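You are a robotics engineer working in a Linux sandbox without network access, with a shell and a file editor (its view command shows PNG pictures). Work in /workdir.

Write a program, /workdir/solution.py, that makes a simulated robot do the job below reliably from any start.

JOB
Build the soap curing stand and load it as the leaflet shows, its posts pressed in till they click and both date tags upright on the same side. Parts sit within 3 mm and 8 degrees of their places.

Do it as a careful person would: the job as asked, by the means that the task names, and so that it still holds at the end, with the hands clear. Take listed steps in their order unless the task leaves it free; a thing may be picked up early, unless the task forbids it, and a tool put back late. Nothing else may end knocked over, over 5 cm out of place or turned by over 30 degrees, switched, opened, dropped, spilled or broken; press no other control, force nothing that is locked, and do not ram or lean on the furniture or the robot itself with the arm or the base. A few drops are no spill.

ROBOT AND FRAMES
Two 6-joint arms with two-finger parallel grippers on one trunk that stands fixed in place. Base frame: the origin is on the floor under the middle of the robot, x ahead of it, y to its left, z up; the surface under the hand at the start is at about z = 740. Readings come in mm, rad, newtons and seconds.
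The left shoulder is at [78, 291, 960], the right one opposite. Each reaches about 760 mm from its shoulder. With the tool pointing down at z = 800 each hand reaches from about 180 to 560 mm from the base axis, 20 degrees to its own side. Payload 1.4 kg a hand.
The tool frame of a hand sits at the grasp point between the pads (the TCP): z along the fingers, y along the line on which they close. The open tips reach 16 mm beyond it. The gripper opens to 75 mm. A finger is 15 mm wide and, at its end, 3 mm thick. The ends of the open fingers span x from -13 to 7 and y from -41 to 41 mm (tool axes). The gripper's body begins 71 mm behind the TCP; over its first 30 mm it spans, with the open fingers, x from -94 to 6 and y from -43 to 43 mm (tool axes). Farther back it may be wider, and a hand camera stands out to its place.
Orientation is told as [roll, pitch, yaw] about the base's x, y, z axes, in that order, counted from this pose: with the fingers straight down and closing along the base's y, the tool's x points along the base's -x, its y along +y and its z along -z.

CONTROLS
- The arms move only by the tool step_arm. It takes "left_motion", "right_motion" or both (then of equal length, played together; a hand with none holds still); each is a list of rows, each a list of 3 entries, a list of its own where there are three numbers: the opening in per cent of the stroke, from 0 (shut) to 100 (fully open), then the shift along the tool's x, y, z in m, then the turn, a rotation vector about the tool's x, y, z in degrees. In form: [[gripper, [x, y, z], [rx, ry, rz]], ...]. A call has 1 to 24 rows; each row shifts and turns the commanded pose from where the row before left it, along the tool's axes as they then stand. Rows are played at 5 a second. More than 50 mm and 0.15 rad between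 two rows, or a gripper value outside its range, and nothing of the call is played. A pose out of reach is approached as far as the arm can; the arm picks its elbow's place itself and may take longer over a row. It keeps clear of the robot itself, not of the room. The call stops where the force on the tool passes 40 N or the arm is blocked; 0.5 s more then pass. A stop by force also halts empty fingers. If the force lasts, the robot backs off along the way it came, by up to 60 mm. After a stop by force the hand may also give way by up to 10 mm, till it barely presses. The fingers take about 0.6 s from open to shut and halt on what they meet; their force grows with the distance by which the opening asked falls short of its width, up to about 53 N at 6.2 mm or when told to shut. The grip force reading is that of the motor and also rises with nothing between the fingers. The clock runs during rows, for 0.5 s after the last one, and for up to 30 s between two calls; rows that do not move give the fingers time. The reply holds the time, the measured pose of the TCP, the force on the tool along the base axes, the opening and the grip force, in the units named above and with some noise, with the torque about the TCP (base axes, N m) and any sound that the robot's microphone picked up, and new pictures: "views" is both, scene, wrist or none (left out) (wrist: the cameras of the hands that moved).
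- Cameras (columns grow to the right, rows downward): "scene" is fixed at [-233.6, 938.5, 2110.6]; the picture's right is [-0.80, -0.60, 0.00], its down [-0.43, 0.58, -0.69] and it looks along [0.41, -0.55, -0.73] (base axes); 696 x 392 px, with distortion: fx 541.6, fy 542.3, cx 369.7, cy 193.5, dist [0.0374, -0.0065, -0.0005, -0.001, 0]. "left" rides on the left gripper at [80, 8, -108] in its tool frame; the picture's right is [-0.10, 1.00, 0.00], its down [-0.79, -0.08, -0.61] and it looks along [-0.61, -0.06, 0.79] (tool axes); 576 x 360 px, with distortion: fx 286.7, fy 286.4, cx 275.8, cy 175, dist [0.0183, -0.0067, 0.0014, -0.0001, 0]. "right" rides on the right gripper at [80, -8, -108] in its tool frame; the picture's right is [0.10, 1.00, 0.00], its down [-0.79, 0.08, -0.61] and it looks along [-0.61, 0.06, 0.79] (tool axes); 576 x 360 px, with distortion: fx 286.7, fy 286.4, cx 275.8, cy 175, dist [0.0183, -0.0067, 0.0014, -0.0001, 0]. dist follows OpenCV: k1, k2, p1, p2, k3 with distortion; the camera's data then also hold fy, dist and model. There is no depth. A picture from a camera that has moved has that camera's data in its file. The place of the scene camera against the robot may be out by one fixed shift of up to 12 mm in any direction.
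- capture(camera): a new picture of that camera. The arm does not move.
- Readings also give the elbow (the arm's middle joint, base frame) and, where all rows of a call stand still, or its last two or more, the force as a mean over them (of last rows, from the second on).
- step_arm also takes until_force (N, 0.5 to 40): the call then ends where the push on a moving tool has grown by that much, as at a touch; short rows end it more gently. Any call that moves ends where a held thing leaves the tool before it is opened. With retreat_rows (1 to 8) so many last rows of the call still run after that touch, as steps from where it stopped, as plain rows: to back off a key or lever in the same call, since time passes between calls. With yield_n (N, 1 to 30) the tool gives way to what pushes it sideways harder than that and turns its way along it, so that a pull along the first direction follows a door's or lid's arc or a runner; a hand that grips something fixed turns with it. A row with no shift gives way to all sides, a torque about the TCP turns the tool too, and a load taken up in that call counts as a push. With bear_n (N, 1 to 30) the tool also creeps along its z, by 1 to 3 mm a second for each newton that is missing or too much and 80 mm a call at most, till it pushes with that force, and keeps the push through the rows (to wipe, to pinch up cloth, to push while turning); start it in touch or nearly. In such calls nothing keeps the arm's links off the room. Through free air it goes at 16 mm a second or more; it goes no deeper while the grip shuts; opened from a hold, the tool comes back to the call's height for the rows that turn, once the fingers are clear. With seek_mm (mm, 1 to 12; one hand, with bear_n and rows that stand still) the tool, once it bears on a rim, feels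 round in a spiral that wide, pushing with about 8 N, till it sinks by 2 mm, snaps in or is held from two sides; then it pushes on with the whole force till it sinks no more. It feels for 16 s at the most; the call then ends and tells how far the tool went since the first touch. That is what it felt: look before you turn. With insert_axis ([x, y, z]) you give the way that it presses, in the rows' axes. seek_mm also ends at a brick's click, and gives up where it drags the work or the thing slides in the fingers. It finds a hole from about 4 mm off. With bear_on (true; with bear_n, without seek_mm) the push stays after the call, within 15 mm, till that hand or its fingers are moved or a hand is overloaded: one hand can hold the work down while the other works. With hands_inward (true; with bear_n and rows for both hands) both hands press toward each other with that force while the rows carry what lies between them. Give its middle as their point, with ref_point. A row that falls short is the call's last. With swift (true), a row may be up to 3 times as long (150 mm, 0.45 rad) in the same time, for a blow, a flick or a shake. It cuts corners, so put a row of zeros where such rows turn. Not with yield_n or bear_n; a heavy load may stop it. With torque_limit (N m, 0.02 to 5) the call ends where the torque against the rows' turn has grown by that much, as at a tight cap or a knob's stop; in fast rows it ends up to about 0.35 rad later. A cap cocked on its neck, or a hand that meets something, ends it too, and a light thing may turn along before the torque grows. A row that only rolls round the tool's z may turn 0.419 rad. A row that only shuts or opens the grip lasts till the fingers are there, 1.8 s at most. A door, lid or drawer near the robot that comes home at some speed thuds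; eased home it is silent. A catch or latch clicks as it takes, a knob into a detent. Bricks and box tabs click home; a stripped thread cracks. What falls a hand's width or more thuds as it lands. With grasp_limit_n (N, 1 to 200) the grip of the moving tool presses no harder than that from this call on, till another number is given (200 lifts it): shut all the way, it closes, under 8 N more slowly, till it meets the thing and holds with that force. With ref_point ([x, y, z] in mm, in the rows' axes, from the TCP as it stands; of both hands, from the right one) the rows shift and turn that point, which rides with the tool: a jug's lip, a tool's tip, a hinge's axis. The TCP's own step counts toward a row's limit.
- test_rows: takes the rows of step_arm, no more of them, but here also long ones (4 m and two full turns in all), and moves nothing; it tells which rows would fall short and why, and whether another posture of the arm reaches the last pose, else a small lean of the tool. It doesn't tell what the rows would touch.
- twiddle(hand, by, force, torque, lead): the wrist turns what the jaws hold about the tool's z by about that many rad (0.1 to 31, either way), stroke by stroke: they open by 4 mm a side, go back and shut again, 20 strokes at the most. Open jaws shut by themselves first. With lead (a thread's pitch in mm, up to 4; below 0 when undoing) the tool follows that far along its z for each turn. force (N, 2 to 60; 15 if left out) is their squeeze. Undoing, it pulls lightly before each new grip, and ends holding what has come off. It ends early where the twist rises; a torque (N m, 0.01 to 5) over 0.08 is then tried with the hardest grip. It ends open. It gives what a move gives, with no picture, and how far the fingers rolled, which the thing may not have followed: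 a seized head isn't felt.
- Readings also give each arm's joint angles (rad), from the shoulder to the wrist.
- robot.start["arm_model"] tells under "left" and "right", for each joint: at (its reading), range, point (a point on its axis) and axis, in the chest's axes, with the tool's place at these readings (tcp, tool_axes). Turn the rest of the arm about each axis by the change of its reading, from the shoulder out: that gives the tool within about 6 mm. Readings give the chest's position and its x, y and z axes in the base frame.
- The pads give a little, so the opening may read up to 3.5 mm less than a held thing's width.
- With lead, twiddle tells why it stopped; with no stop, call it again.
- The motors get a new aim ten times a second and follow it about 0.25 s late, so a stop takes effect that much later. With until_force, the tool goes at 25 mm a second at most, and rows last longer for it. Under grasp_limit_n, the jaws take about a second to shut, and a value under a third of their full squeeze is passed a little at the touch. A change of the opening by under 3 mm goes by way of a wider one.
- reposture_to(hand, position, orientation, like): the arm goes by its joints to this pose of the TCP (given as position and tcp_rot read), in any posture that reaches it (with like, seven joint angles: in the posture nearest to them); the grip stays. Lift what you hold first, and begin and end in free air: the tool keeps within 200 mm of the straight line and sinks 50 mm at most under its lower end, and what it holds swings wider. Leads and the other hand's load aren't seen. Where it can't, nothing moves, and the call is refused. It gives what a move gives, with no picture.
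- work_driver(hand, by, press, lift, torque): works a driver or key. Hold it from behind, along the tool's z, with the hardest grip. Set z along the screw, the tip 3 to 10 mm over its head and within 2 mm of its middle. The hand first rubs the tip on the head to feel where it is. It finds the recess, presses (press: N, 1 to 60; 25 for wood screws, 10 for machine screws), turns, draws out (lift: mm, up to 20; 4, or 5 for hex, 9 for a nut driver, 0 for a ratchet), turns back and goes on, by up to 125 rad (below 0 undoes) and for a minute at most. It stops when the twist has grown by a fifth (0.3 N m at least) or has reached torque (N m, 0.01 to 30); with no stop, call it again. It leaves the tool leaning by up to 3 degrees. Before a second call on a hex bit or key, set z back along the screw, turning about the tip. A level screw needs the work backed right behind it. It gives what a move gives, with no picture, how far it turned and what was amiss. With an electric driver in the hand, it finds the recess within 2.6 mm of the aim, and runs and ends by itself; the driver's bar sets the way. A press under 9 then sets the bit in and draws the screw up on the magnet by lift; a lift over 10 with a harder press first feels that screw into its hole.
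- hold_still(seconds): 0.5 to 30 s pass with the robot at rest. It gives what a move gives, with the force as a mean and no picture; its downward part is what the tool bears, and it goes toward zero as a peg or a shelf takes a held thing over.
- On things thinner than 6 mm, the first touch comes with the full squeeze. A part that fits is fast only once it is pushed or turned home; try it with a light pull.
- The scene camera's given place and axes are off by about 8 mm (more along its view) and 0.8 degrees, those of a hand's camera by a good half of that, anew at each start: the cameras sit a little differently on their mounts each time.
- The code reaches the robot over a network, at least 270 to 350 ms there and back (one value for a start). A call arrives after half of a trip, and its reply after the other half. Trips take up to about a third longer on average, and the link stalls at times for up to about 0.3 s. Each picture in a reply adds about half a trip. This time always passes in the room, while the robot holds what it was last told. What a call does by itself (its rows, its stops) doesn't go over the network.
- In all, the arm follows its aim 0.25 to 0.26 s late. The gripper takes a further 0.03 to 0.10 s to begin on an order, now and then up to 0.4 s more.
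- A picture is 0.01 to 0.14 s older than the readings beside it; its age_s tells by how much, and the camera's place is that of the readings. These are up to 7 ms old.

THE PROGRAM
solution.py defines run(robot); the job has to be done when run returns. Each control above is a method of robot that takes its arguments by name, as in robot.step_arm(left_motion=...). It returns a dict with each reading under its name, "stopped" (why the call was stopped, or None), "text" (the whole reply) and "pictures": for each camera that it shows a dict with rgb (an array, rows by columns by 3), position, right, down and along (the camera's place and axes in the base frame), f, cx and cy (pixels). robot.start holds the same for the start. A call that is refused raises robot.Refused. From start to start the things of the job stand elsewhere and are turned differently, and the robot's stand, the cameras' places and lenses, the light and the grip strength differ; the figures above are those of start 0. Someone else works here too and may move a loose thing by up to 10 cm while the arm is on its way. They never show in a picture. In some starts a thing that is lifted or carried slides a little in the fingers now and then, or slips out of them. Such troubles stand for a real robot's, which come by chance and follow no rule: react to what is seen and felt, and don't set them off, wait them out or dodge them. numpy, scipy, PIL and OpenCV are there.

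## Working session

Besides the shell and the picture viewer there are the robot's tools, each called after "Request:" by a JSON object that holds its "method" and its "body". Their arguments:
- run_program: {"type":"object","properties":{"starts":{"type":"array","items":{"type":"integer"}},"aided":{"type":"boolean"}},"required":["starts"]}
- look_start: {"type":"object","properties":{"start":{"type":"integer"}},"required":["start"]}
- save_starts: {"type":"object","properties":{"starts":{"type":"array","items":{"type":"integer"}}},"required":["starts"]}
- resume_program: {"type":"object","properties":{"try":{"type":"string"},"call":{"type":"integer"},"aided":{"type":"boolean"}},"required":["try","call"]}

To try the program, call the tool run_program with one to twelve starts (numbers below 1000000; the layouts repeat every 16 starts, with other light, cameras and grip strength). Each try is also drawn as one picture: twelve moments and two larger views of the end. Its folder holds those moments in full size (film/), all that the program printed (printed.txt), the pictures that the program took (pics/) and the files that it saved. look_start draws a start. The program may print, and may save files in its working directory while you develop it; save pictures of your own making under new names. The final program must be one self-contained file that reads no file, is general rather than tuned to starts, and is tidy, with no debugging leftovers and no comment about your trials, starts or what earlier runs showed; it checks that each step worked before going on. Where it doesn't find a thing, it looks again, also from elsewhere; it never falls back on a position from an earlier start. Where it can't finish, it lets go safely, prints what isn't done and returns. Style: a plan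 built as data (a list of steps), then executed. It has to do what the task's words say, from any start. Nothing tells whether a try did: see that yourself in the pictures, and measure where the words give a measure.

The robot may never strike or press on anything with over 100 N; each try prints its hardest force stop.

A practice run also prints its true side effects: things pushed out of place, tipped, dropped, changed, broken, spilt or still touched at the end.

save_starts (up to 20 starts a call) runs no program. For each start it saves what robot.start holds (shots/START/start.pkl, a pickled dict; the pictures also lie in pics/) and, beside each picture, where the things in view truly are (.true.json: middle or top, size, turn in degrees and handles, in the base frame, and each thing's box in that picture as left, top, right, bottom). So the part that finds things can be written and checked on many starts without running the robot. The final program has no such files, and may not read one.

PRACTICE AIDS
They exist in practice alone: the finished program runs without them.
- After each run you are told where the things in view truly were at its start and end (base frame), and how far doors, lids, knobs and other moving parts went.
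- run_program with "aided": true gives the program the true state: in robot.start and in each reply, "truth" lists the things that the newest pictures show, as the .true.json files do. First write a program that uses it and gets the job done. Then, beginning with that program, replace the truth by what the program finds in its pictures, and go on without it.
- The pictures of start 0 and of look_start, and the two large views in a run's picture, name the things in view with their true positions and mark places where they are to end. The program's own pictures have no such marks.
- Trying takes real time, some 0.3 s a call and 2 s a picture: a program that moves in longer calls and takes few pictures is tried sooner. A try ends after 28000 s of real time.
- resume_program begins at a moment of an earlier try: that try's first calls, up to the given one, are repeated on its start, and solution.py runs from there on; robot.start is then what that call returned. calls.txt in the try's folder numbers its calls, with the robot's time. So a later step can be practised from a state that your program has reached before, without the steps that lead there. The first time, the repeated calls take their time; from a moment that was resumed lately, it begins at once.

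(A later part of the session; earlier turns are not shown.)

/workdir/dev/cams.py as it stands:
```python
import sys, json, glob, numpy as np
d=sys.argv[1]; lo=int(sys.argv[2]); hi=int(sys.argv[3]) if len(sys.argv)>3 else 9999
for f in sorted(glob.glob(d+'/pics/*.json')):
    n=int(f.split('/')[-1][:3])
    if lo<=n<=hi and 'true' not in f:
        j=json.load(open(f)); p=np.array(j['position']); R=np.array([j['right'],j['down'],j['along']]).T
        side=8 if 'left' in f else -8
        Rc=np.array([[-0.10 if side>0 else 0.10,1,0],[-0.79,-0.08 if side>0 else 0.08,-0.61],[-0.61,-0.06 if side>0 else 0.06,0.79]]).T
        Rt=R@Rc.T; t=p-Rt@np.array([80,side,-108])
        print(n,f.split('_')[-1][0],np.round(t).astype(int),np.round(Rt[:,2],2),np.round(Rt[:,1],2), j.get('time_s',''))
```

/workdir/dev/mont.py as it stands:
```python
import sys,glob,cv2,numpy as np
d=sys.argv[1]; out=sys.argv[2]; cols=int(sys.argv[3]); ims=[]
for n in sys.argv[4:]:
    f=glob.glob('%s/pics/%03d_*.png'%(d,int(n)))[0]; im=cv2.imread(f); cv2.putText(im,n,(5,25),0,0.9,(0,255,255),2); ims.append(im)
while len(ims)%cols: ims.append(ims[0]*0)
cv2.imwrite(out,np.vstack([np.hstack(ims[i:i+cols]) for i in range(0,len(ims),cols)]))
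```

Request:
{"method": "run_program", "body": {"starts": [235,237,238,239,240,241,242,243,244,245,246,247], "aided": false}}

```text
start 235: the program ran to its end; ended at 913 s after 427 calls; force stops 0; side effects: none; picture: runs/042_start235/film.png
truly, at the start (base frame, mm): curing stand base middle [486.0, -22.0, 761.0], turned -90.0 degrees; upper deck middle [346.0, -22.0, 775.0], turned -90.0 degrees; fresh charcoal soap middle [278.0, -474.0, 769.0], turned 146.0 degrees; fresh clay soap middle [485.0, 207.0, 771.0], turned 133.0 degrees; fresh charcoal soap middle [533.0, -264.0, 771.0], turned 112.0 degrees; fresh clay soap middle [371.0, 333.0, 771.0], turned 104.0 degrees; fresh charcoal soap middle [421.0, 424.0, 765.0], turned -92.0 degrees; fresh clay soap middle [354.0, -443.0, 771.0], turned 28.0 degrees; fresh rose soap middle [514.0, 348.0, 771.0], turned -43.0 degrees; fresh honey soap middle [617.0, -463.0, 765.0], turned 30.0 degrees; fresh rose soap middle [526.0, 427.0, 769.0], turned 127.0 degrees; fresh honey soap middle [372.0, -332.0, 771.0], turned 170.0 degrees; fresh rose soap middle [314.0, 486.0, 765.0], turned 134.0 degrees; fresh honey soap middle [457.0, -361.0, 771.0], turned -40.0 degrees; blue date tag middle [298.0, -372.0, 766.0], turned -90.0 degrees; orange date tag middle [298.0, -282.0, 766.0], turned -90.0 degrees
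truly, at the end (base frame, mm): curing stand base middle [486.0, -22.0, 761.0], turned -90.0 degrees; upper deck middle [485.0, -23.0, 875.0], turned -90.0 degrees; fresh charcoal soap middle [487.0, 13.0, 789.0], turned -90.0 degrees; fresh clay soap middle [487.0, -59.0, 789.0], turned 90.0 degrees; fresh charcoal soap middle [487.0, -101.0, 789.0], turned 90.0 degrees; fresh clay soap middle [487.0, 57.0, 789.0], turned 90.0 degrees; fresh charcoal soap middle [487.0, 100.0, 789.0], turned -90.0 degrees; fresh clay soap middle [487.0, -144.0, 789.0], turned 90.0 degrees; fresh rose soap middle [484.0, 13.0, 879.0], turned -90.0 degrees; fresh honey soap middle [486.0, 57.0, 879.0], turned 90.0 degrees; fresh rose soap middle [486.0, -101.0, 879.0], turned 90.0 degrees; fresh honey soap middle [485.0, -143.0, 879.0], turned -90.0 degrees; fresh rose soap middle [484.0, 99.0, 879.0], turned 90.0 degrees; fresh honey soap middle [486.0, -59.0, 879.0], turned -90.0 degrees; blue date tag middle [450.0, -22.0, 784.0], turned 90.0 degrees; orange date tag middle [448.0, -22.0, 874.0], turned 90.0 degrees

start 237: the program ran to its end; ended at 1071 s after 493 calls; force stops 0; side effects: none; picture: runs/042_start237/film.png
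truly, at the start (base frame, mm): curing stand base middle [486.0, -72.0, 761.0], turned -90.0 degrees; upper deck middle [346.0, -72.0, 775.0], turned -90.0 degrees; fresh charcoal soap middle [434.0, -355.0, 771.0], turned -104.0 degrees; fresh clay soap middle [453.0, 167.0, 771.0], turned -119.0 degrees; fresh charcoal soap middle [284.0, -517.0, 769.0], turned -49.0 degrees; fresh clay soap middle [603.0, 297.0, 765.0], turned -123.0 degrees; fresh charcoal soap middle [545.0, 389.0, 751.0], turned -100.0 degrees; fresh clay soap middle [407.0, -458.0, 771.0], turned 60.0 degrees; fresh rose soap middle [395.0, 430.0, 765.0], turned 173.0 degrees; fresh honey soap middle [495.0, -451.0, 771.0], turned 173.0 degrees; fresh rose soap middle [552.0, 197.0, 770.0], turned 124.0 degrees; fresh honey soap middle [565.0, -484.0, 769.0], turned -79.0 degrees; fresh rose soap middle [461.0, 366.0, 770.0], turned 20.0 degrees; fresh honey soap middle [671.0, -340.0, 765.0], turned 174.0 degrees; blue date tag middle [298.0, -422.0, 766.0], turned -90.0 degrees; orange date tag middle [298.0, -332.0, 766.0], turned -90.0 degrees
truly, at the end (base frame, mm): curing stand base middle [486.0, -72.0, 761.0], turned -90.0 degrees; upper deck middle [488.0, -73.0, 875.0], turned -90.0 degrees; fresh charcoal soap middle [487.0, -151.0, 789.0], turned -91.0 degrees; fresh clay soap middle [487.0, 6.0, 789.0], turned -90.0 degrees; fresh charcoal soap middle [487.0, -37.0, 789.0], turned 90.0 degrees; fresh clay soap middle [486.0, -108.0, 789.0], turned -91.0 degrees; fresh charcoal soap middle [487.0, 48.0, 789.0], turned -90.0 degrees; fresh clay soap middle [486.0, -192.0, 789.0], turned 90.0 degrees; fresh rose soap middle [489.0, -151.0, 879.0], turned 90.0 degrees; fresh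 honey soap middle [489.0, -193.0, 879.0], turned -90.0 degrees; fresh rose soap middle [488.0, 47.0, 879.0], turned 90.0 degrees; fresh honey soap middle [488.0, 5.0, 879.0], turned -90.0 degrees; fresh rose soap middle [487.0, -37.0, 879.0], turned -90.0 degrees; fresh honey soap middle [487.0, -110.0, 879.0], turned 90.0 degrees; blue date tag middle [450.0, -71.0, 784.0], turned 90.0 degrees; orange date tag middle [450.0, -72.0, 874.0], turned -90.0 degrees
Trying again: the clay soap slipped out of the fingers
Trying again: the deck is not seen in its place

start 238: the program ran to its end; ended at 924 s after 442 calls; force stops 0; side effects: none; picture: runs/042_start238/film.png
truly, at the start (base frame, mm): curing stand base middle [486.0, -22.0, 761.0], turned -90.0 degrees; upper deck middle [346.0, -22.0, 775.0], turned -90.0 degrees; fresh charcoal soap middle [461.0, -470.0, 769.0], turned -163.0 degrees; fresh clay soap middle [555.0, 347.0, 770.0], turned 129.0 degrees; fresh charcoal soap middle [612.0, -451.0, 765.0], turned -14.0 degrees; fresh clay soap middle [386.0, 275.0, 771.0], turned -90.0 degrees; fresh charcoal soap middle [390.0, 413.0, 771.0], turned 22.0 degrees; fresh clay soap middle [405.0, -343.0, 771.0], turned -81.0 degrees; fresh rose soap middle [452.0, 430.0, 769.0], turned 162.0 degrees; fresh honey soap middle [367.0, -491.0, 751.0], turned -107.0 degrees; fresh rose soap middle [530.0, 255.0, 771.0], turned 177.0 degrees; fresh honey soap middle [665.0, -306.0, 765.0], turned 70.0 degrees; fresh rose soap middle [427.0, 343.0, 771.0], turned -85.0 degrees; fresh honey soap middle [503.0, -361.0, 771.0], turned 155.0 degrees; blue date tag middle [298.0, -372.0, 766.0], turned -90.0 degrees; orange date tag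 middle [298.0, -282.0, 766.0], turned -90.0 degrees
truly, at the end (base frame, mm): curing stand base middle [486.0, -22.0, 761.0], turned -90.0 degrees; upper deck middle [486.0, -21.0, 875.0], turned -90.0 degrees; fresh charcoal soap middle [486.0, 15.0, 789.0], turned -89.0 degrees; fresh clay soap middle [486.0, -59.0, 789.0], turned 90.0 degrees; fresh charcoal soap middle [485.0, -100.0, 789.0], turned 90.0 degrees; fresh clay soap middle [486.0, 58.0, 789.0], turned -90.0 degrees; fresh charcoal soap middle [486.0, 99.0, 789.0], turned 90.0 degrees; fresh clay soap middle [486.0, -142.0, 789.0], turned -90.0 degrees; fresh rose soap middle [487.0, -100.0, 879.0], turned 91.0 degrees; fresh honey soap middle [486.0, -57.0, 879.0], turned -90.0 degrees; fresh rose soap middle [486.0, 99.0, 879.0], turned -90.0 degrees; fresh honey soap middle [487.0, 57.0, 879.0], turned 91.0 degrees; fresh rose soap middle [486.0, 16.0, 879.0], turned -90.0 degrees; fresh honey soap middle [486.0, -142.0, 879.0], turned 90.0 degrees; blue date tag middle [450.0, -21.0, 784.0], turned 90.0 degrees; orange date tag middle [449.0, -21.0, 874.0], turned -90.0 degrees

start 239: the program ran to its end; ended at 1164 s after 495 calls; force stops 0; side effects: none; picture: runs/042_start239/film.png
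truly, at the start (base frame, mm): curing stand base middle [536.0, -222.0, 761.0], turned -90.0 degrees; upper deck middle [397.0, -243.0, 775.0], turned 82.0 degrees; fresh charcoal soap middle [702.0, -618.0, 765.0], turned -173.0 degrees; fresh clay soap middle [425.0, 62.0, 771.0], turned 94.0 degrees; fresh charcoal soap middle [438.0, -507.0, 771.0], turned 44.0 degrees; fresh clay soap middle [591.0, 204.0, 771.0], turned 179.0 degrees; fresh charcoal soap middle [559.0, 41.0, 771.0], turned 3.0 degrees; fresh clay soap middle [336.0, -671.0, 765.0], turned -86.0 degrees; fresh rose soap middle [640.0, 67.0, 765.0], turned 68.0 degrees; fresh honey soap middle [517.0, -501.0, 771.0], turned -28.0 degrees; fresh rose soap middle [466.0, 242.0, 751.0], turned -78.0 degrees; fresh honey soap middle [481.0, -593.0, 771.0], turned -150.0 degrees; fresh rose soap middle [436.0, 13.0, 771.0], turned -90.0 degrees; fresh honey soap middle [398.0, -594.0, 771.0], turned -136.0 degrees; blue date tag middle [348.0, -572.0, 766.0], turned -90.0 degrees; orange date tag middle [348.0, -482.0, 766.0], turned -90.0 degrees
truly, at the end (base frame, mm): curing stand base middle [536.0, -222.0, 761.0], turned -90.0 degrees; upper deck middle [536.0, -222.0, 875.0], turned -90.0 degrees; fresh charcoal soap middle [536.0, -300.0, 789.0], turned 90.0 degrees; fresh clay soap middle [536.0, -259.0, 789.0], turned 90.0 degrees; fresh charcoal soap middle [537.0, -186.0, 789.0], turned 90.0 degrees; fresh clay soap middle [536.0, -143.0, 789.0], turned -91.0 degrees; fresh charcoal soap middle [537.0, -100.0, 789.0], turned -90.0 degrees; fresh clay soap middle [536.0, -343.0, 789.0], turned 89.0 degrees; fresh rose soap middle [535.0, -187.0, 879.0], turned 91.0 degrees; fresh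 honey soap middle [536.0, -144.0, 879.0], turned -90.0 degrees; fresh rose soap middle [536.0, -102.0, 879.0], turned 90.0 degrees; fresh honey soap middle [537.0, -257.0, 879.0], turned -90.0 degrees; fresh rose soap middle [536.0, -301.0, 879.0], turned -90.0 degrees; fresh honey soap middle [535.0, -343.0, 879.0], turned -90.0 degrees; blue date tag middle [500.0, -223.0, 784.0], turned -90.0 degrees; orange date tag middle [499.0, -222.0, 874.0], turned 90.0 degrees
Trying again: the charcoal soap is not seen in its place
Trying again: the honey soap slipped out of the fingers

start 240: the program ran to its end; ended at 968 s after 426 calls; force stops 0; side effects: none; picture: runs/042_start240/film.png
truly, at the start (base frame, mm): curing stand base middle [536.0, -72.0, 761.0], turned -90.0 degrees; upper deck middle [396.0, -72.0, 775.0], turned -90.0 degrees; fresh charcoal soap middle [398.0, -339.0, 771.0], turned 89.0 degrees; fresh clay soap middle [553.0, 154.0, 771.0], turned 106.0 degrees; fresh charcoal soap middle [725.0, -335.0, 765.0], turned 139.0 degrees; fresh clay soap middle [368.0, 386.0, 768.0], turned -18.0 degrees; fresh charcoal soap middle [692.0, 231.0, 765.0], turned 63.0 degrees; fresh clay soap middle [387.0, -520.0, 765.0], turned -85.0 degrees; fresh rose soap middle [430.0, 229.0, 771.0], turned 135.0 degrees; fresh honey soap middle [517.0, -306.0, 771.0], turned 156.0 degrees; fresh rose soap middle [544.0, 402.0, 765.0], turned 72.0 degrees; fresh honey soap middle [521.0, -475.0, 771.0], turned 178.0 degrees; fresh rose soap middle [504.0, 246.0, 771.0], turned 168.0 degrees; fresh honey soap middle [418.0, -279.0, 771.0], turned -98.0 degrees; blue date tag middle [348.0, -422.0, 766.0], turned -90.0 degrees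; orange date tag middle [348.0, -332.0, 766.0], turned -90.0 degrees
truly, at the end (base frame, mm): curing stand base middle [536.0, -72.0, 761.0], turned -90.0 degrees; upper deck middle [536.0, -71.0, 875.0], turned -90.0 degrees; fresh charcoal soap middle [536.0, -151.0, 789.0], turned 90.0 degrees; fresh clay soap middle [537.0, -107.0, 789.0], turned 90.0 degrees; fresh charcoal soap middle [536.0, -37.0, 789.0], turned 90.0 degrees; fresh clay soap middle [536.0, 7.0, 789.0], turned -90.0 degrees; fresh charcoal soap middle [537.0, 50.0, 789.0], turned 90.0 degrees; fresh clay soap middle [537.0, -194.0, 789.0], turned -90.0 degrees; fresh rose soap middle [537.0, -148.0, 879.0], turned 90.0 degrees; fresh honey soap middle [537.0, 8.0, 879.0], turned 90.0 degrees; fresh rose soap middle [537.0, -35.0, 879.0], turned 89.0 degrees; fresh honey soap middle [535.0, -192.0, 879.0], turned -90.0 degrees; fresh rose soap middle [537.0, 49.0, 879.0], turned -89.0 degrees; fresh honey soap middle [537.0, -107.0, 879.0], turned -90.0 degrees; blue date tag middle [501.0, -73.0, 784.0], turned 90.0 degrees; orange date tag middle [499.0, -71.0, 874.0], turned 90.0 degrees
Trying again: the post is not seen in its place

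start 241: the program ran to its end; ended at 1044 s after 508 calls; force stops 0; side effects: none; picture: runs/042_start241/film.png
truly, at the start (base frame, mm): curing stand base middle [586.0, -22.0, 761.0], turned -90.0 degrees; upper deck middle [446.0, -22.0, 775.0], turned -90.0 degrees; fresh charcoal soap middle [562.0, -520.0, 765.0], turned 25.0 degrees; fresh clay soap middle [568.0, 389.0, 771.0], turned -37.0 degrees; fresh charcoal soap middle [737.0, -332.0, 765.0], turned 165.0 degrees; fresh clay soap middle [537.0, 275.0, 771.0], turned -14.0 degrees; fresh charcoal soap middle [351.0, 231.0, 765.0], turned 1.0 degrees; fresh clay soap middle [621.0, -434.0, 771.0], turned 0.0 degrees; fresh rose soap middle [614.0, 304.0, 771.0], turned -98.0 degrees; fresh honey soap middle [544.0, -393.0, 771.0], turned 152.0 degrees; fresh rose soap middle [465.0, 470.0, 765.0], turned -64.0 degrees; fresh honey soap middle [433.0, -431.0, 771.0], turned -76.0 degrees; fresh rose soap middle [455.0, 217.0, 771.0], turned -23.0 degrees; fresh honey soap middle [613.0, -253.0, 771.0], turned -161.0 degrees; blue date tag middle [398.0, -372.0, 766.0], turned -90.0 degrees; orange date tag middle [398.0, -282.0, 766.0], turned -90.0 degrees
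truly, at the end (base frame, mm): curing stand base middle [587.0, -22.0, 761.0], turned -90.0 degrees; upper deck middle [587.0, -21.0, 875.0], turned -90.0 degrees; fresh charcoal soap middle [586.0, 14.0, 789.0], turned 91.0 degrees; fresh clay soap middle [585.0, 56.0, 789.0], turned -90.0 degrees; fresh charcoal soap middle [586.0, -101.0, 789.0], turned 90.0 degrees; fresh clay soap middle [586.0, -57.0, 789.0], turned -90.0 degrees; fresh charcoal soap middle [587.0, 100.0, 789.0], turned -90.0 degrees; fresh clay soap middle [587.0, -142.0, 789.0], turned 90.0 degrees; fresh rose soap middle [586.0, 101.0, 879.0], turned -90.0 degrees; fresh honey soap middle [588.0, -142.0, 879.0], turned 90.0 degrees; fresh rose soap middle [588.0, 14.0, 879.0], turned -90.0 degrees; fresh honey soap middle [587.0, -56.0, 879.0], turned -90.0 degrees; fresh rose soap middle [588.0, -99.0, 879.0], turned -89.0 degrees; fresh honey soap middle [588.0, 58.0, 879.0], turned 90.0 degrees; blue date tag middle [549.0, -22.0, 784.0], turned 90.0 degrees; orange date tag middle [551.0, -21.0, 874.0], turned -90.0 degrees
Trying again: the charcoal soap is not seen in its place
Trying again: the orange tag slipped out of the fingers

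start 242: the program ran to its end; ended at 1151 s after 504 calls; force stops 0; side effects: none; picture: runs/042_start242/film.png
truly, at the start (base frame, mm): curing stand base middle [536.0, -222.0, 761.0], turned -90.0 degrees; upper deck middle [396.0, -222.0, 775.0], turned -90.0 degrees; fresh charcoal soap middle [481.0, -523.0, 771.0], turned 3.0 degrees; fresh clay soap middle [641.0, 50.0, 751.0], turned 160.0 degrees; fresh charcoal soap middle [683.0, -514.0, 765.0], turned -9.0 degrees; fresh clay soap middle [320.0, -74.0, 771.0], turned -176.0 degrees; fresh charcoal soap middle [497.0, 140.0, 771.0], turned -147.0 degrees; fresh clay soap middle [628.0, -638.0, 751.0], turned -116.0 degrees; fresh rose soap middle [623.0, 177.0, 751.0], turned -70.0 degrees; fresh honey soap middle [324.0, -671.0, 769.0], turned 16.0 degrees; fresh rose soap middle [435.0, 14.0, 771.0], turned 149.0 degrees; fresh honey soap middle [477.0, -691.0, 765.0], turned -67.0 degrees; fresh rose soap middle [556.0, 278.0, 765.0], turned 120.0 degrees; fresh honey soap middle [483.0, -449.0, 771.0], turned 61.0 degrees; blue date tag middle [348.0, -572.0, 766.0], turned -90.0 degrees; orange date tag middle [348.0, -482.0, 766.0], turned -90.0 degrees
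truly, at the end (base frame, mm): curing stand base middle [536.0, -222.0, 761.0], turned -90.0 degrees; upper deck middle [536.0, -222.0, 875.0], turned -90.0 degrees; fresh charcoal soap middle [535.0, -185.0, 789.0], turned 90.0 degrees; fresh clay soap middle [536.0, -144.0, 789.0], turned -90.0 degrees; fresh charcoal soap middle [536.0, -302.0, 789.0], turned -91.0 degrees; fresh clay soap middle [536.0, -343.0, 789.0], turned 90.0 degrees; fresh charcoal soap middle [537.0, -102.0, 789.0], turned -90.0 degrees; fresh clay soap middle [536.0, -259.0, 789.0], turned 90.0 degrees; fresh rose soap middle [535.0, -187.0, 879.0], turned 90.0 degrees; fresh honey soap middle [536.0, -258.0, 879.0], turned 90.0 degrees; fresh rose soap middle [536.0, -302.0, 879.0], turned 90.0 degrees; fresh honey soap middle [535.0, -342.0, 879.0], turned -90.0 degrees; fresh rose soap middle [536.0, -101.0, 879.0], turned 91.0 degrees; fresh honey soap middle [537.0, -144.0, 879.0], turned 90.0 degrees; blue date tag middle [500.0, -222.0, 784.0], turned -90.0 degrees; orange date tag middle [498.0, -222.0, 874.0], turned 90.0 degrees

start 243: the program ran to its end; ended at 1139 s after 539 calls; force stops 0; side effects: none; picture: runs/042_start243/film.png
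truly, at the start (base frame, mm): curing stand base middle [552.0, -77.0, 761.0], turned 89.0 degrees; upper deck middle [420.0, -119.0, 775.0], turned -92.0 degrees; fresh charcoal soap middle [377.0, -385.0, 771.0], turned -3.0 degrees; fresh clay soap middle [552.0, 233.0, 771.0], turned 72.0 degrees; fresh charcoal soap middle [568.0, -501.0, 771.0], turned 104.0 degrees; fresh clay soap middle [436.0, 225.0, 771.0], turned -90.0 degrees; fresh charcoal soap middle [411.0, 379.0, 769.0], turned 40.0 degrees; fresh clay soap middle [296.0, -281.0, 765.0], turned -178.0 degrees; fresh rose soap middle [432.0, 161.0, 771.0], turned 22.0 degrees; fresh honey soap middle [397.0, -475.0, 771.0], turned 80.0 degrees; fresh rose soap middle [463.0, 292.0, 771.0], turned -33.0 degrees; fresh honey soap middle [463.0, -403.0, 771.0], turned 28.0 degrees; fresh rose soap middle [575.0, 434.0, 765.0], turned -141.0 degrees; fresh honey soap middle [616.0, -321.0, 769.0], turned -69.0 degrees; blue date tag middle [348.0, -422.0, 766.0], turned -90.0 degrees; orange date tag middle [348.0, -332.0, 766.0], turned -90.0 degrees
truly, at the end (base frame, mm): curing stand base middle [554.0, -77.0, 761.0], turned 89.0 degrees; upper deck middle [554.0, -77.0, 875.0], turned 89.0 degrees; fresh charcoal soap middle [552.0, -198.0, 789.0], turned 89.0 degrees; fresh clay soap middle [555.0, -42.0, 789.0], turned 89.0 degrees; fresh charcoal soap middle [554.0, -113.0, 789.0], turned 89.0 degrees; fresh clay soap middle [557.0, 45.0, 789.0], turned -91.0 degrees; fresh charcoal soap middle [557.0, 1.0, 789.0], turned 88.0 degrees; fresh clay soap middle [552.0, -155.0, 789.0], turned -91.0 degrees; fresh rose soap middle [554.0, -113.0, 879.0], turned 90.0 degrees; fresh honey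 soap middle [554.0, -42.0, 879.0], turned 89.0 degrees; fresh rose soap middle [553.0, -198.0, 879.0], turned -91.0 degrees; fresh honey soap middle [552.0, -154.0, 879.0], turned 89.0 degrees; fresh rose soap middle [554.0, 2.0, 879.0], turned -90.0 degrees; fresh honey soap middle [556.0, 44.0, 879.0], turned -91.0 degrees; orange date tag middle [588.0, -77.0, 874.0], turned 89.0 degrees; corner post middle [524.0, 85.0, 806.0], turned 168.0 degrees
Trying again: the charcoal soap slipped out of the fingers

start 244: the program ran to its end; ended at 946 s after 448 calls; force stops 0; side effects: none; picture: runs/042_start244/film.png
truly, at the start (base frame, mm): curing stand base middle [586.0, -122.0, 761.0], turned -90.0 degrees; upper deck middle [446.0, -122.0, 775.0], turned -90.0 degrees; fresh charcoal soap middle [408.0, -569.0, 765.0], turned -90.0 degrees; fresh clay soap middle [534.0, 156.0, 771.0], turned -60.0 degrees; fresh charcoal soap middle [486.0, -357.0, 771.0], turned -90.0 degrees; fresh clay soap middle [465.0, 393.0, 765.0], turned 15.0 degrees; fresh charcoal soap middle [718.0, 162.0, 765.0], turned 14.0 degrees; fresh clay soap middle [469.0, -411.0, 771.0], turned -123.0 degrees; fresh rose soap middle [588.0, 332.0, 769.0], turned 3.0 degrees; fresh honey soap middle [555.0, -510.0, 771.0], turned 176.0 degrees; fresh rose soap middle [616.0, 135.0, 771.0], turned 29.0 degrees; fresh honey soap middle [635.0, -477.0, 771.0], turned -42.0 degrees; fresh rose soap middle [540.0, 348.0, 765.0], turned -31.0 degrees; fresh honey soap middle [634.0, -404.0, 771.0], turned -97.0 degrees; blue date tag middle [398.0, -472.0, 766.0], turned -90.0 degrees; orange date tag middle [398.0, -382.0, 766.0], turned -90.0 degrees
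truly, at the end (base frame, mm): curing stand base middle [587.0, -122.0, 761.0], turned -90.0 degrees; upper deck middle [588.0, -121.0, 875.0], turned -90.0 degrees; fresh charcoal soap middle [586.0, -202.0, 789.0], turned -90.0 degrees; fresh clay soap middle [588.0, -158.0, 789.0], turned -89.0 degrees; fresh charcoal soap middle [587.0, -87.0, 789.0], turned -90.0 degrees; fresh clay soap middle [588.0, -44.0, 789.0], turned -91.0 degrees; fresh charcoal soap middle [588.0, -1.0, 789.0], turned 89.0 degrees; fresh clay soap middle [588.0, -242.0, 789.0], turned -90.0 degrees; fresh rose soap middle [587.0, -201.0, 879.0], turned -90.0 degrees; fresh honey soap middle [589.0, -157.0, 879.0], turned -90.0 degrees; fresh rose soap middle [589.0, -1.0, 879.0], turned 89.0 degrees; fresh honey soap middle [588.0, -43.0, 879.0], turned -89.0 degrees; fresh rose soap middle [589.0, -86.0, 879.0], turned -90.0 degrees; fresh honey soap middle [586.0, -243.0, 879.0], turned -90.0 degrees; blue date tag middle [551.0, -121.0, 784.0], turned 90.0 degrees; orange date tag middle [550.0, -122.0, 874.0], turned 90.0 degrees

start 245: the program ran to its end; ended at 979 s after 445 calls; force stops 0; side effects: none; picture: runs/042_start245/film.png
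truly, at the start (base frame, mm): curing stand base middle [536.0, -122.0, 761.0], turned -90.0 degrees; upper deck middle [396.0, -122.0, 775.0], turned -90.0 degrees; fresh charcoal soap middle [418.0, -448.0, 771.0], turned 70.0 degrees; fresh clay soap middle [535.0, 167.0, 771.0], turned 97.0 degrees; fresh charcoal soap middle [436.0, -357.0, 771.0], turned -90.0 degrees; fresh clay soap middle [474.0, 300.0, 771.0], turned 85.0 degrees; fresh charcoal soap middle [415.0, 174.0, 771.0], turned -73.0 degrees; fresh clay soap middle [463.0, -532.0, 771.0], turned -64.0 degrees; fresh rose soap middle [493.0, 233.0, 771.0], turned 72.0 degrees; fresh honey soap middle [300.0, -526.0, 765.0], turned 174.0 degrees; fresh rose soap middle [434.0, 394.0, 765.0], turned 86.0 degrees; fresh honey soap middle [563.0, -441.0, 771.0], turned 97.0 degrees; fresh rose soap middle [630.0, 329.0, 751.0], turned 5.0 degrees; fresh honey soap middle [553.0, -524.0, 771.0], turned 62.0 degrees; blue date tag middle [348.0, -472.0, 766.0], turned -90.0 degrees; orange date tag middle [348.0, -382.0, 766.0], turned -90.0 degrees
truly, at the end (base frame, mm): curing stand base middle [536.0, -122.0, 761.0], turned -90.0 degrees; upper deck middle [537.0, -121.0, 875.0], turned -90.0 degrees; fresh clay soap middle [536.0, -158.0, 789.0], turned -90.0 degrees; fresh charcoal soap middle [537.0, -201.0, 789.0], turned -90.0 degrees; fresh charcoal soap middle [537.0, -2.0, 789.0], turned -90.0 degrees; fresh clay soap middle [536.0, -243.0, 789.0], turned -90.0 degrees; fresh honey soap middle [536.0, -243.0, 879.0], turned -90.0 degrees; fresh rose soap middle [538.0, -200.0, 879.0], turned 90.0 degrees; corner post middle [502.0, 40.0, 806.0], turned -149.0 degrees; corner post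 middle [570.0, 40.0, 806.0], turned -129.0 degrees; corner post middle [502.0, -284.0, 806.0], turned -148.0 degrees; corner post middle [570.0, -284.0, 806.0], turned -99.0 degrees; red tape gun middle [490.0, 627.0, 769.0], turned 10.0 degrees
Trying again: the charcoal soap is not seen in its place

start 246: the program ran to its end; ended at 961 s after 443 calls; force stops 0; side effects: none; picture: runs/042_start246/film.png
truly, at the start (base frame, mm): curing stand base middle [486.0, -172.0, 761.0], turned -90.0 degrees; upper deck middle [346.0, -172.0, 775.0], turned -90.0 degrees; fresh charcoal soap middle [594.0, -469.0, 765.0], turned 80.0 degrees; fresh clay soap middle [445.0, 171.0, 771.0], turned 121.0 degrees; fresh charcoal soap middle [332.0, -446.0, 771.0], turned 175.0 degrees; fresh clay soap middle [247.0, 66.0, 765.0], turned 180.0 degrees; fresh charcoal soap middle [420.0, 245.0, 771.0], turned -76.0 degrees; fresh clay soap middle [378.0, -379.0, 771.0], turned -80.0 degrees; fresh rose soap middle [585.0, 99.0, 751.0], turned 107.0 degrees; fresh honey soap middle [566.0, -546.0, 769.0], turned 127.0 degrees; fresh rose soap middle [641.0, 149.0, 765.0], turned 165.0 degrees; fresh honey soap middle [500.0, -628.0, 769.0], turned -148.0 degrees; fresh rose soap middle [358.0, 52.0, 771.0], turned 81.0 degrees; fresh honey soap middle [403.0, -457.0, 771.0], turned -97.0 degrees; blue date tag middle [298.0, -522.0, 766.0], turned -90.0 degrees; orange date tag middle [298.0, -432.0, 766.0], turned -90.0 degrees
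truly, at the end (base frame, mm): curing stand base middle [486.0, -172.0, 761.0], turned -90.0 degrees; upper deck middle [486.0, -171.0, 875.0], turned -90.0 degrees; fresh charcoal soap middle [485.0, -252.0, 789.0], turned 90.0 degrees; fresh clay soap middle [487.0, -209.0, 789.0], turned 90.0 degrees; fresh charcoal soap middle [486.0, -137.0, 789.0], turned -90.0 degrees; fresh clay soap middle [486.0, -93.0, 789.0], turned 90.0 degrees; fresh charcoal soap middle [485.0, -52.0, 789.0], turned -90.0 degrees; fresh clay soap middle [486.0, -293.0, 789.0], turned -90.0 degrees; fresh rose soap middle [486.0, -135.0, 879.0], turned 90.0 degrees; fresh honey soap middle [486.0, -208.0, 879.0], turned -90.0 degrees; fresh rose soap middle [485.0, -51.0, 879.0], turned 90.0 degrees; fresh honey soap middle [487.0, -293.0, 879.0], turned -90.0 degrees; fresh rose soap middle [486.0, -249.0, 879.0], turned 90.0 degrees; fresh honey soap middle [487.0, -94.0, 879.0], turned -90.0 degrees; blue date tag middle [450.0, -172.0, 784.0], turned 90.0 degrees; orange date tag middle [449.0, -172.0, 874.0], turned 90.0 degrees

start 247: the program ran to its end; ended at 918 s after 435 calls; force stops 0; side effects: none; picture: runs/042_start247/film.png
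truly, at the start (base frame, mm): curing stand base middle [486.0, -122.0, 761.0], turned -90.0 degrees; upper deck middle [346.0, -122.0, 775.0], turned -90.0 degrees; fresh charcoal soap middle [519.0, -590.0, 765.0], turned 53.0 degrees; fresh clay soap middle [419.0, 292.0, 771.0], turned 170.0 degrees; fresh charcoal soap middle [386.0, -357.0, 771.0], turned -90.0 degrees; fresh clay soap middle [345.0, 399.0, 765.0], turned -153.0 degrees; fresh charcoal soap middle [500.0, 220.0, 771.0], turned -72.0 degrees; fresh clay soap middle [488.0, -340.0, 771.0], turned -67.0 degrees; fresh rose soap middle [497.0, 289.0, 771.0], turned 70.0 degrees; fresh honey soap middle [564.0, -410.0, 769.0], turned 67.0 degrees; fresh rose soap middle [624.0, 253.0, 765.0], turned -62.0 degrees; fresh honey soap middle [473.0, -469.0, 771.0], turned -59.0 degrees; fresh rose soap middle [565.0, 146.0, 765.0], turned 3.0 degrees; fresh honey soap middle [318.0, -544.0, 771.0], turned 94.0 degrees; blue date tag middle [298.0, -472.0, 766.0], turned -90.0 degrees; orange date tag middle [298.0, -382.0, 766.0], turned -90.0 degrees
truly, at the end (base frame, mm): curing stand base middle [486.0, -122.0, 761.0], turned -90.0 degrees; upper deck middle [486.0, -122.0, 875.0], turned -90.0 degrees; fresh charcoal soap middle [486.0, -200.0, 789.0], turned 90.0 degrees; fresh clay soap middle [487.0, -159.0, 789.0], turned 90.0 degrees; fresh charcoal soap middle [486.0, -87.0, 789.0], turned -90.0 degrees; fresh clay soap middle [486.0, -44.0, 789.0], turned -90.0 degrees; fresh charcoal soap middle [485.0, 0.0, 789.0], turned -90.0 degrees; fresh clay soap middle [486.0, -244.0, 789.0], turned -90.0 degrees; fresh rose soap middle [487.0, -2.0, 879.0], turned 90.0 degrees; fresh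 honey soap middle [486.0, -158.0, 879.0], turned 90.0 degrees; fresh rose soap middle [487.0, -87.0, 879.0], turned -90.0 degrees; fresh honey soap middle [485.0, -44.0, 879.0], turned -90.0 degrees; fresh rose soap middle [487.0, -201.0, 879.0], turned 90.0 degrees; fresh honey soap middle [485.0, -243.0, 879.0], turned 90.0 degrees; blue date tag middle [450.0, -123.0, 784.0], turned 90.0 degrees; corner post middle [520.0, 40.0, 806.0], turned -80.0 degrees
```

```bash
cd /workdir; ls runs/042_start243 runs/042_start245 runs/042_start247; cmp solution.py dev/solution_041.py && echo same; for s in 243 245 247; do echo == $s; cat runs/042_start$s/printed.txt | tail -30; python dev/cams.py runs/042_start$s 0 | tail -8; done
```

```text
runs/042_start243:
calls.txt
film
film.png
pics
printed.txt
solution.py

runs/042_start245:
calls.txt
film
film.png
pics
printed.txt
solution.py

runs/042_start247:
calls.txt
film
film.png
pics
printed.txt
solution.py
same
== 243
Trying again: the charcoal soap slipped out of the fingers
570 r [571 -78 959] [ 0.1   0.66 -0.74] [-1.    0.02 -0.12] 
574 r [583 -77 929] [ 0.1   0.69 -0.72] [-1.    0.02 -0.12] 
578 r [586 -77 899] [ 0.1   0.69 -0.71] [-1.    0.01 -0.13] 
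581 r [583 -90 926] [ 0.1   0.69 -0.72] [-1.    0.02 -0.13] 
585 r [ 478  -38 1000] [ 0.5  -0.18 -0.85] [0.36 0.94 0.01] 
587 r [ 480 -126 1000] [ 0.5   0.26 -0.83] [-0.4   0.92  0.04] 
589 r [ 480  -36 1003] [ 0.5  -0.17 -0.84] [0.36 0.94 0.02] 
591 r [ 479 -127  999] [ 0.5   0.25 -0.83] [-0.4   0.92  0.04] 
== 245
Trying again: the charcoal soap is not seen in its place
471 r [ 431 -172  997] [ 0.46  0.16 -0.87] [-0.37  0.94 -0.02] 
474 r [ 348 -359  842] [-0.09 -0.22 -0.97] [ 1.    0.05 -0.1 ] 
480 r [ 491 -137  948] [-0.01  0.22 -0.97] [-1.   -0.03  0.01] 
483 r [ 504 -135  916] [-0.03  0.21 -0.97] [-1.   -0.04  0.02] 
488 r [ 504 -135  890] [-0.02  0.21 -0.97] [-1.   -0.04  0.02] 
491 r [ 505 -138  920] [-0.02  0.22 -0.97] [-1.   -0.04  0.01] 
493 r [ 425 -141 1024] [ 0.25  0.   -0.97] [-0.16  0.99 -0.04] 
495 r [ 431 -218  994] [ 0.26  0.44 -0.86] [-0.8   0.61  0.07] 
== 247
461 r [ 436 -187 1034] [ 0.19  0.3  -0.93] [-0.77  0.65  0.05] 
463 r [ 298 -394  843] [-0.01  0.19 -0.98] [-1.    0.05  0.02] 
468 r [ 445 -131  953] [ 0.05  0.2  -0.98] [-1.    0.05 -0.04] 
471 r [ 444 -132  921] [ 0.06  0.2  -0.98] [-1.    0.05 -0.05] 
478 r [ 444 -130  893] [ 0.06  0.19 -0.98] [-1.    0.04 -0.05] 
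481 r [ 443 -132  923] [ 0.06  0.19 -0.98] [-1.    0.05 -0.05] 
483 r [ 374  -96 1028] [ 0.3  -0.09 -0.95] [0.38 0.93 0.04] 
485 r [ 385 -176 1029] [ 0.25  0.24 -0.94] [-0.6   0.8   0.05] 
```

```bash
cd /workdir; python dev/mont.py runs/042_start243 v/m1.png 2 585 587 589 591; python dev/mont.py runs/042_start245 v/m2.png 2 471 491 493 495; python dev/mont.py runs/042_start247 v/m3.png 2 478 481 483 485; python dev/cams.py runs/042_start243 0 | awk '{print}' | head -120
```

```text
0 l [247 478 971] [ 0.    0.01 -1.  ] [-0.01  1.    0.01] 
0 r [ 274 -445  970] [-0.   -0.01 -1.  ] [ 0.01  1.   -0.01] 
0 s [ 197  446 1603] [ 0.63 -0.73 -0.25] [-0.77 -0.64 -0.1 ] 
4 r [ 301 -152 1012] [-0.    0.01 -1.  ] [-0.    1.01  0.01] 
6 r [ 354 -200  992] [-0.05  0.03 -1.  ] [-0.16  0.99  0.04] 
9 r [ 437 -305  928] [ 0.01  0.22 -0.97] [-0.97  0.27  0.05] 
11 r [ 365 -119  915] [ 0.55  0.05 -0.83] [-0.3   0.95 -0.13] 
14 r [421 -58 951] [-0.04  0.03 -1.  ] [ 0.91  0.42 -0.02] 
17 r [ 323 -179  940] [ 0.13  0.49 -0.86] [-0.61  0.73  0.33] 
19 r [ 358 -418  989] [ 0.    0.07 -1.  ] [0.   1.   0.08] 
22 r [ 429 -278  975] [-0.03  0.05 -1.  ] [0.71 0.71 0.02] 
25 r [ 447 -413  967] [ 0.05  0.12 -0.99] [-0.7   0.72  0.05] 
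28 r [ 386 -278 1000] [-0.02  0.06 -1.  ] [0.94 0.34 0.  ] 
32 l [353  74 985] [ 0.01 -0.   -1.  ] [ 0.17  0.99 -0.  ] 
34 l [433 153 928] [ 0.05 -0.16 -0.98] [ 0.95  0.34 -0.  ] 
37 l [363 -41 921] [ 0.6  -0.02 -0.8 ] [0.2  0.98 0.13] 
40 l [401  -1 951] [ 0.03  0.   -1.  ] [-0.94  0.35 -0.03] 
43 l [329 200 941] [-0.31 -0.08 -0.94] [ 0.27  0.95 -0.17] 
45 l [320  25 944] [ 0.19 -0.45 -0.87] [ 0.57  0.78 -0.28] 
48 l [ 354  318 1003] [ 0.01  0.01 -1.  ] [-0.08  1.    0.  ] 
50 l [428 186 978] [ 0.01  0.01 -1.  ] [-0.76  0.66  0.  ] 
53 l [457 321 974] [ 0.07 -0.04 -0.99] [0.65 0.77 0.01] 
56 l [ 385  127 1002] [ 0.01  0.01 -1.  ] [-0.96  0.28 -0.01] 
59 l [418 225 842] [ 0.39  0.02 -0.92] [-0.09  1.   -0.02] 
65 l [551  42 839] [ 0.4  -0.   -0.91] [-0.05  1.   -0.03] 
71 l [550  43 804] [ 0.4   0.01 -0.92] [-0.06  1.   -0.02] 
74 l [543  43 832] [ 0.4   0.01 -0.92] [-0.06  1.   -0.02] 
79 r [ 292 -268  836] [-0.03 -0.21 -0.97] [ 1.    0.03 -0.04] 
88 r [ 546 -156  828] [ 0.23  0.03 -0.97] [0.02 1.   0.04] 
97 r [ 548 -158  799] [ 0.21  0.04 -0.98] [0.01 1.   0.05] 
100 r [ 545 -158  829] [ 0.2   0.05 -0.98] [0.01 1.   0.05] 
104 r [ 556 -504  840] [ 0.36  0.15 -0.92] [-0.24  0.97  0.06] 
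111 r [ 544 -116  825] [ 0.35  0.04 -0.93] [0.   1.   0.04] 
117 r [ 551 -117  797] [ 0.35  0.04 -0.93] [0.01 1.   0.05] 
120 r [ 544 -116  828] [ 0.36  0.04 -0.93] [0.   1.   0.05] 
124 l [392 399 836] [ 0.32 -0.48 -0.82] [ 0.73  0.68 -0.12] 
131 l [547  -1 832] [ 0.52 -0.   -0.85] [-0.04  1.   -0.03] 
135 l [550  -1 811] [ 0.53 -0.01 -0.85] [-0.05  1.   -0.04] 
137 l [550  -1 806] [ 0.53 -0.01 -0.85] [-0.05  1.   -0.04] 
140 l [542   1 835] [ 0.53 -0.01 -0.85] [-0.06  1.   -0.04] 
143 l [518 241 856] [ 0.6  -0.15 -0.79] [ 0.23  0.98 -0.02] 
148 l [533 -44 843] [ 0.62 -0.02 -0.78] [-0.03  1.   -0.05] 
156 l [535 -43 821] [ 0.61 -0.   -0.79] [-0.05  1.   -0.04] 
158 l [535 -44 816] [ 0.61 -0.01 -0.79] [-0.05  1.   -0.05] 
161 l [527 -45 848] [ 0.62 -0.02 -0.79] [-0.04  1.   -0.05] 
166 r [ 370 -345  857] [-0.09 -0.69 -0.72] [-1.    0.09  0.04] 
169 r [ 379 -333  858] [-0.09 -0.7  -0.71] [-1.    0.09  0.04] 
177 r [ 404 -353  957] [-0.1  -0.11 -0.99] [-0.9   0.45  0.05] 
180 r [ 412 -275  937] [-0.1  -0.28 -0.95] [ 0.98 -0.19 -0.05] 
183 r [ 332 -305  939] [ 0.24 -0.18 -0.95] [0.66 0.76 0.02] 
185 r [ 395 -322  840] [-0.06 -0.2  -0.98] [ 0.99 -0.15 -0.03] 
191 r [ 546 -199  832] [ 0.23  0.03 -0.97] [0.03 1.   0.04] 
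196 r [ 550 -200  798] [ 0.24  0.06 -0.97] [0.01 1.   0.07] 
199 r [ 546 -200  827] [ 0.24  0.06 -0.97] [0.01 1.   0.07] 
201 r [477 -52 943] [ 0.28 -0.08 -0.96] [0.34 0.95 0.02] 
204 r [ 487 -131  944] [ 0.23  0.25 -0.94] [-0.63  0.78  0.05] 
206 r [ 353 -402  837] [-0.02 -0.43 -0.9 ] [ 1.    0.   -0.02] 
213 r [577 -88 867] [ 0.12  0.52 -0.84] [-1.    0.02 -0.12] 
216 r [582 -81 833] [ 0.1   0.54 -0.83] [-1.    0.   -0.11] 
220 r [584 -84 810] [ 0.1   0.55 -0.83] [-1.    0.   -0.12] 
223 r [582 -92 839] [ 0.11  0.55 -0.83] [-1.    0.01 -0.12] 
226 r [ 525 -130  938] [ 0.24  0.26 -0.93] [-0.63  0.78  0.06] 
228 r [478 -38 910] [ 0.49 -0.19 -0.85] [0.37 0.93 0.01] 
232 r [344 189 870] [ 0.2   0.43 -0.88] [-0.87  0.49  0.04] 
240 r [ 586 -239  849] [ 0.29 -0.34 -0.89] [0.78 0.64 0.01] 
242 r [ 586 -250  839] [ 0.29 -0.34 -0.89] [0.79 0.63 0.02] 
249 r [ 587 -249  826] [ 0.3  -0.33 -0.9 ] [0.78 0.63 0.03] 
254 r [ 582 -244  845] [ 0.3  -0.33 -0.9 ] [0.78 0.64 0.03] 
258 l [336 279 873] [ 0.25 -0.41 -0.88] [ 0.84  0.56 -0.02] 
263 l [592  82 854] [ 0.48 -0.18 -0.85] [ 0.3   0.96 -0.03] 
268 l [589  82 826] [ 0.5  -0.19 -0.84] [ 0.29  0.96 -0.04] 
275 l [580  85 851] [ 0.5  -0.19 -0.84] [ 0.29  0.96 -0.04] 
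278 l [350 311 878] [-0.05  0.27 -0.96] [-0.97 -0.26 -0.02] 
284 l [517  84 850] [ 0.28  0.01 -0.96] [-0.06  1.   -0.01] 
294 l [515  83 851] [ 0.28 -0.   -0.96] [-0.05  1.   -0.02] 
300 r [332 145 876] [ 0.23  0.27 -0.93] [-0.65  0.76  0.06] 
306 r [ 511 -236  849] [-0.05 -0.34 -0.94] [ 1.   -0.03 -0.04] 
318 r [ 513 -233  849] [-0.06 -0.33 -0.94] [ 1.   -0.03 -0.05] 
320 r [472 -72 960] [ 0.3   0.   -0.95] [0.1  1.   0.03] 
322 r [ 507 -143  961] [ 0.16  0.32 -0.93] [-0.82  0.57  0.05] 
326 r [547 -81 923] [-0.03  0.42 -0.9 ] [ 1.   -0.01 -0.04] 
331 r [ 422 -111  848] [-0.09 -0.34 -0.93] [-1.    0.07  0.07] 
339 r [550 -88 924] [-0.03  0.39 -0.92] [ 1.   -0.02 -0.05] 
345 r [549 -82 901] [-0.03  0.44 -0.9 ] [ 1.   -0.01 -0.04] 
349 r [552 -90 938] [-0.01  0.45 -0.89] [ 1.   -0.01 -0.02] 
352 r [472 -92 999] [ 0.29  0.1  -0.95] [-0.17  0.99  0.05] 
354 r [ 485 -173  975] [ 0.3   0.5  -0.81] [-0.83  0.57  0.04] 
356 r [ 460 -388  835] [ 0.18 -0.28 -0.94] [0.88 0.49 0.03] 
362 r [ 545 -160  919] [ 0.35  0.03 -0.93] [0.02 1.   0.04] 
367 r [ 546 -157  890] [ 0.34  0.04 -0.94] [-0.01  1.    0.05] 
370 r [ 542 -157  921] [ 0.35  0.05 -0.93] [-0.01  1.    0.05] 
372 r [ 379 -470  837] [ 0.49 -0.04 -0.87] [0.16 0.99 0.04] 
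379 r [546 -44 919] [ 0.46  0.02 -0.88] [0.01 1.   0.03] 
386 r [550 -48 890] [ 0.46  0.04 -0.89] [-0.    1.    0.05] 
390 r [541 -46 924] [ 0.47  0.05 -0.88] [-0.01  1.    0.05] 
392 r [ 590 -334  835] [ 0.55  0.28 -0.78] [-0.36  0.94  0.09] 
397 r [549  39 914] [ 0.67  0.02 -0.74] [-0.    1.    0.02] 
405 r [554  37 892] [ 0.71  0.03 -0.7 ] [-0.01  1.    0.03] 
407 r [555  38 887] [ 0.71  0.03 -0.7 ] [-0.01  1.    0.03] 
411 r [542  38 920] [ 0.72  0.03 -0.69] [-0.02  1.    0.03] 
414 l [548 460 848] [ 0.42 -0.44 -0.79] [0.73 0.69 0.  ] 
420 l [537  -2 931] [ 0.62 -0.01 -0.78] [-0.04  1.   -0.04] 
428 l [541  -1 925] [ 0.68  0.02 -0.73] [-0.06  1.   -0.03] 
433 l [537  -1 921] [ 0.65  0.03 -0.76] [-0.07  1.   -0.02] 
436 l [536  -1 931] [ 0.64  0.03 -0.76] [-0.06  1.   -0.02] 
438 l [546  -1 923] [ 0.68  0.02 -0.73] [-0.06  1.   -0.02] 
444 l [552   0 920] [ 0.73  0.03 -0.68] [-0.07  1.   -0.03] 
448 l [553  -1 919] [ 0.75  0.02 -0.66] [-0.06  1.   -0.03] 
451 l [546   1 924] [ 0.71  0.02 -0.7 ] [-0.05  1.   -0.02] 
458 l [554  -1 919] [ 0.74  0.02 -0.67] [-0.06  1.   -0.03] 
465 l [553   0 917] [ 0.74  0.02 -0.67] [-0.06  1.   -0.04] 
472 l [552  -1 916] [ 0.74  0.02 -0.67] [-0.05  1.   -0.04] 
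475 l [547  -1 920] [ 0.71  0.01 -0.7 ] [-0.04  1.   -0.03] 
478 l [524  -1 921] [ 0.69  0.   -0.72] [-0.04  1.   -0.03] 
481 l [523   0 925] [ 0.68  0.01 -0.73] [-0.04  1.   -0.02] 
488 l [539  -1 920] [ 0.7   0.01 -0.71] [-0.06  1.   -0.04] 
491 l [534   1 935] [ 0.68  0.02 -0.73] [-0.05  1.   -0.03] 
496 l [535  -1 920] [ 0.74  0.02 -0.67] [-0.08  1.   -0.06] 
501 l [537  -2 922] [ 0.71  0.03 -0.7 ] [-0.07  1.   -0.03] 
506 l [533   1 920] [ 0.68  0.01 -0.73] [-0.07  1.   -0.04] 
```

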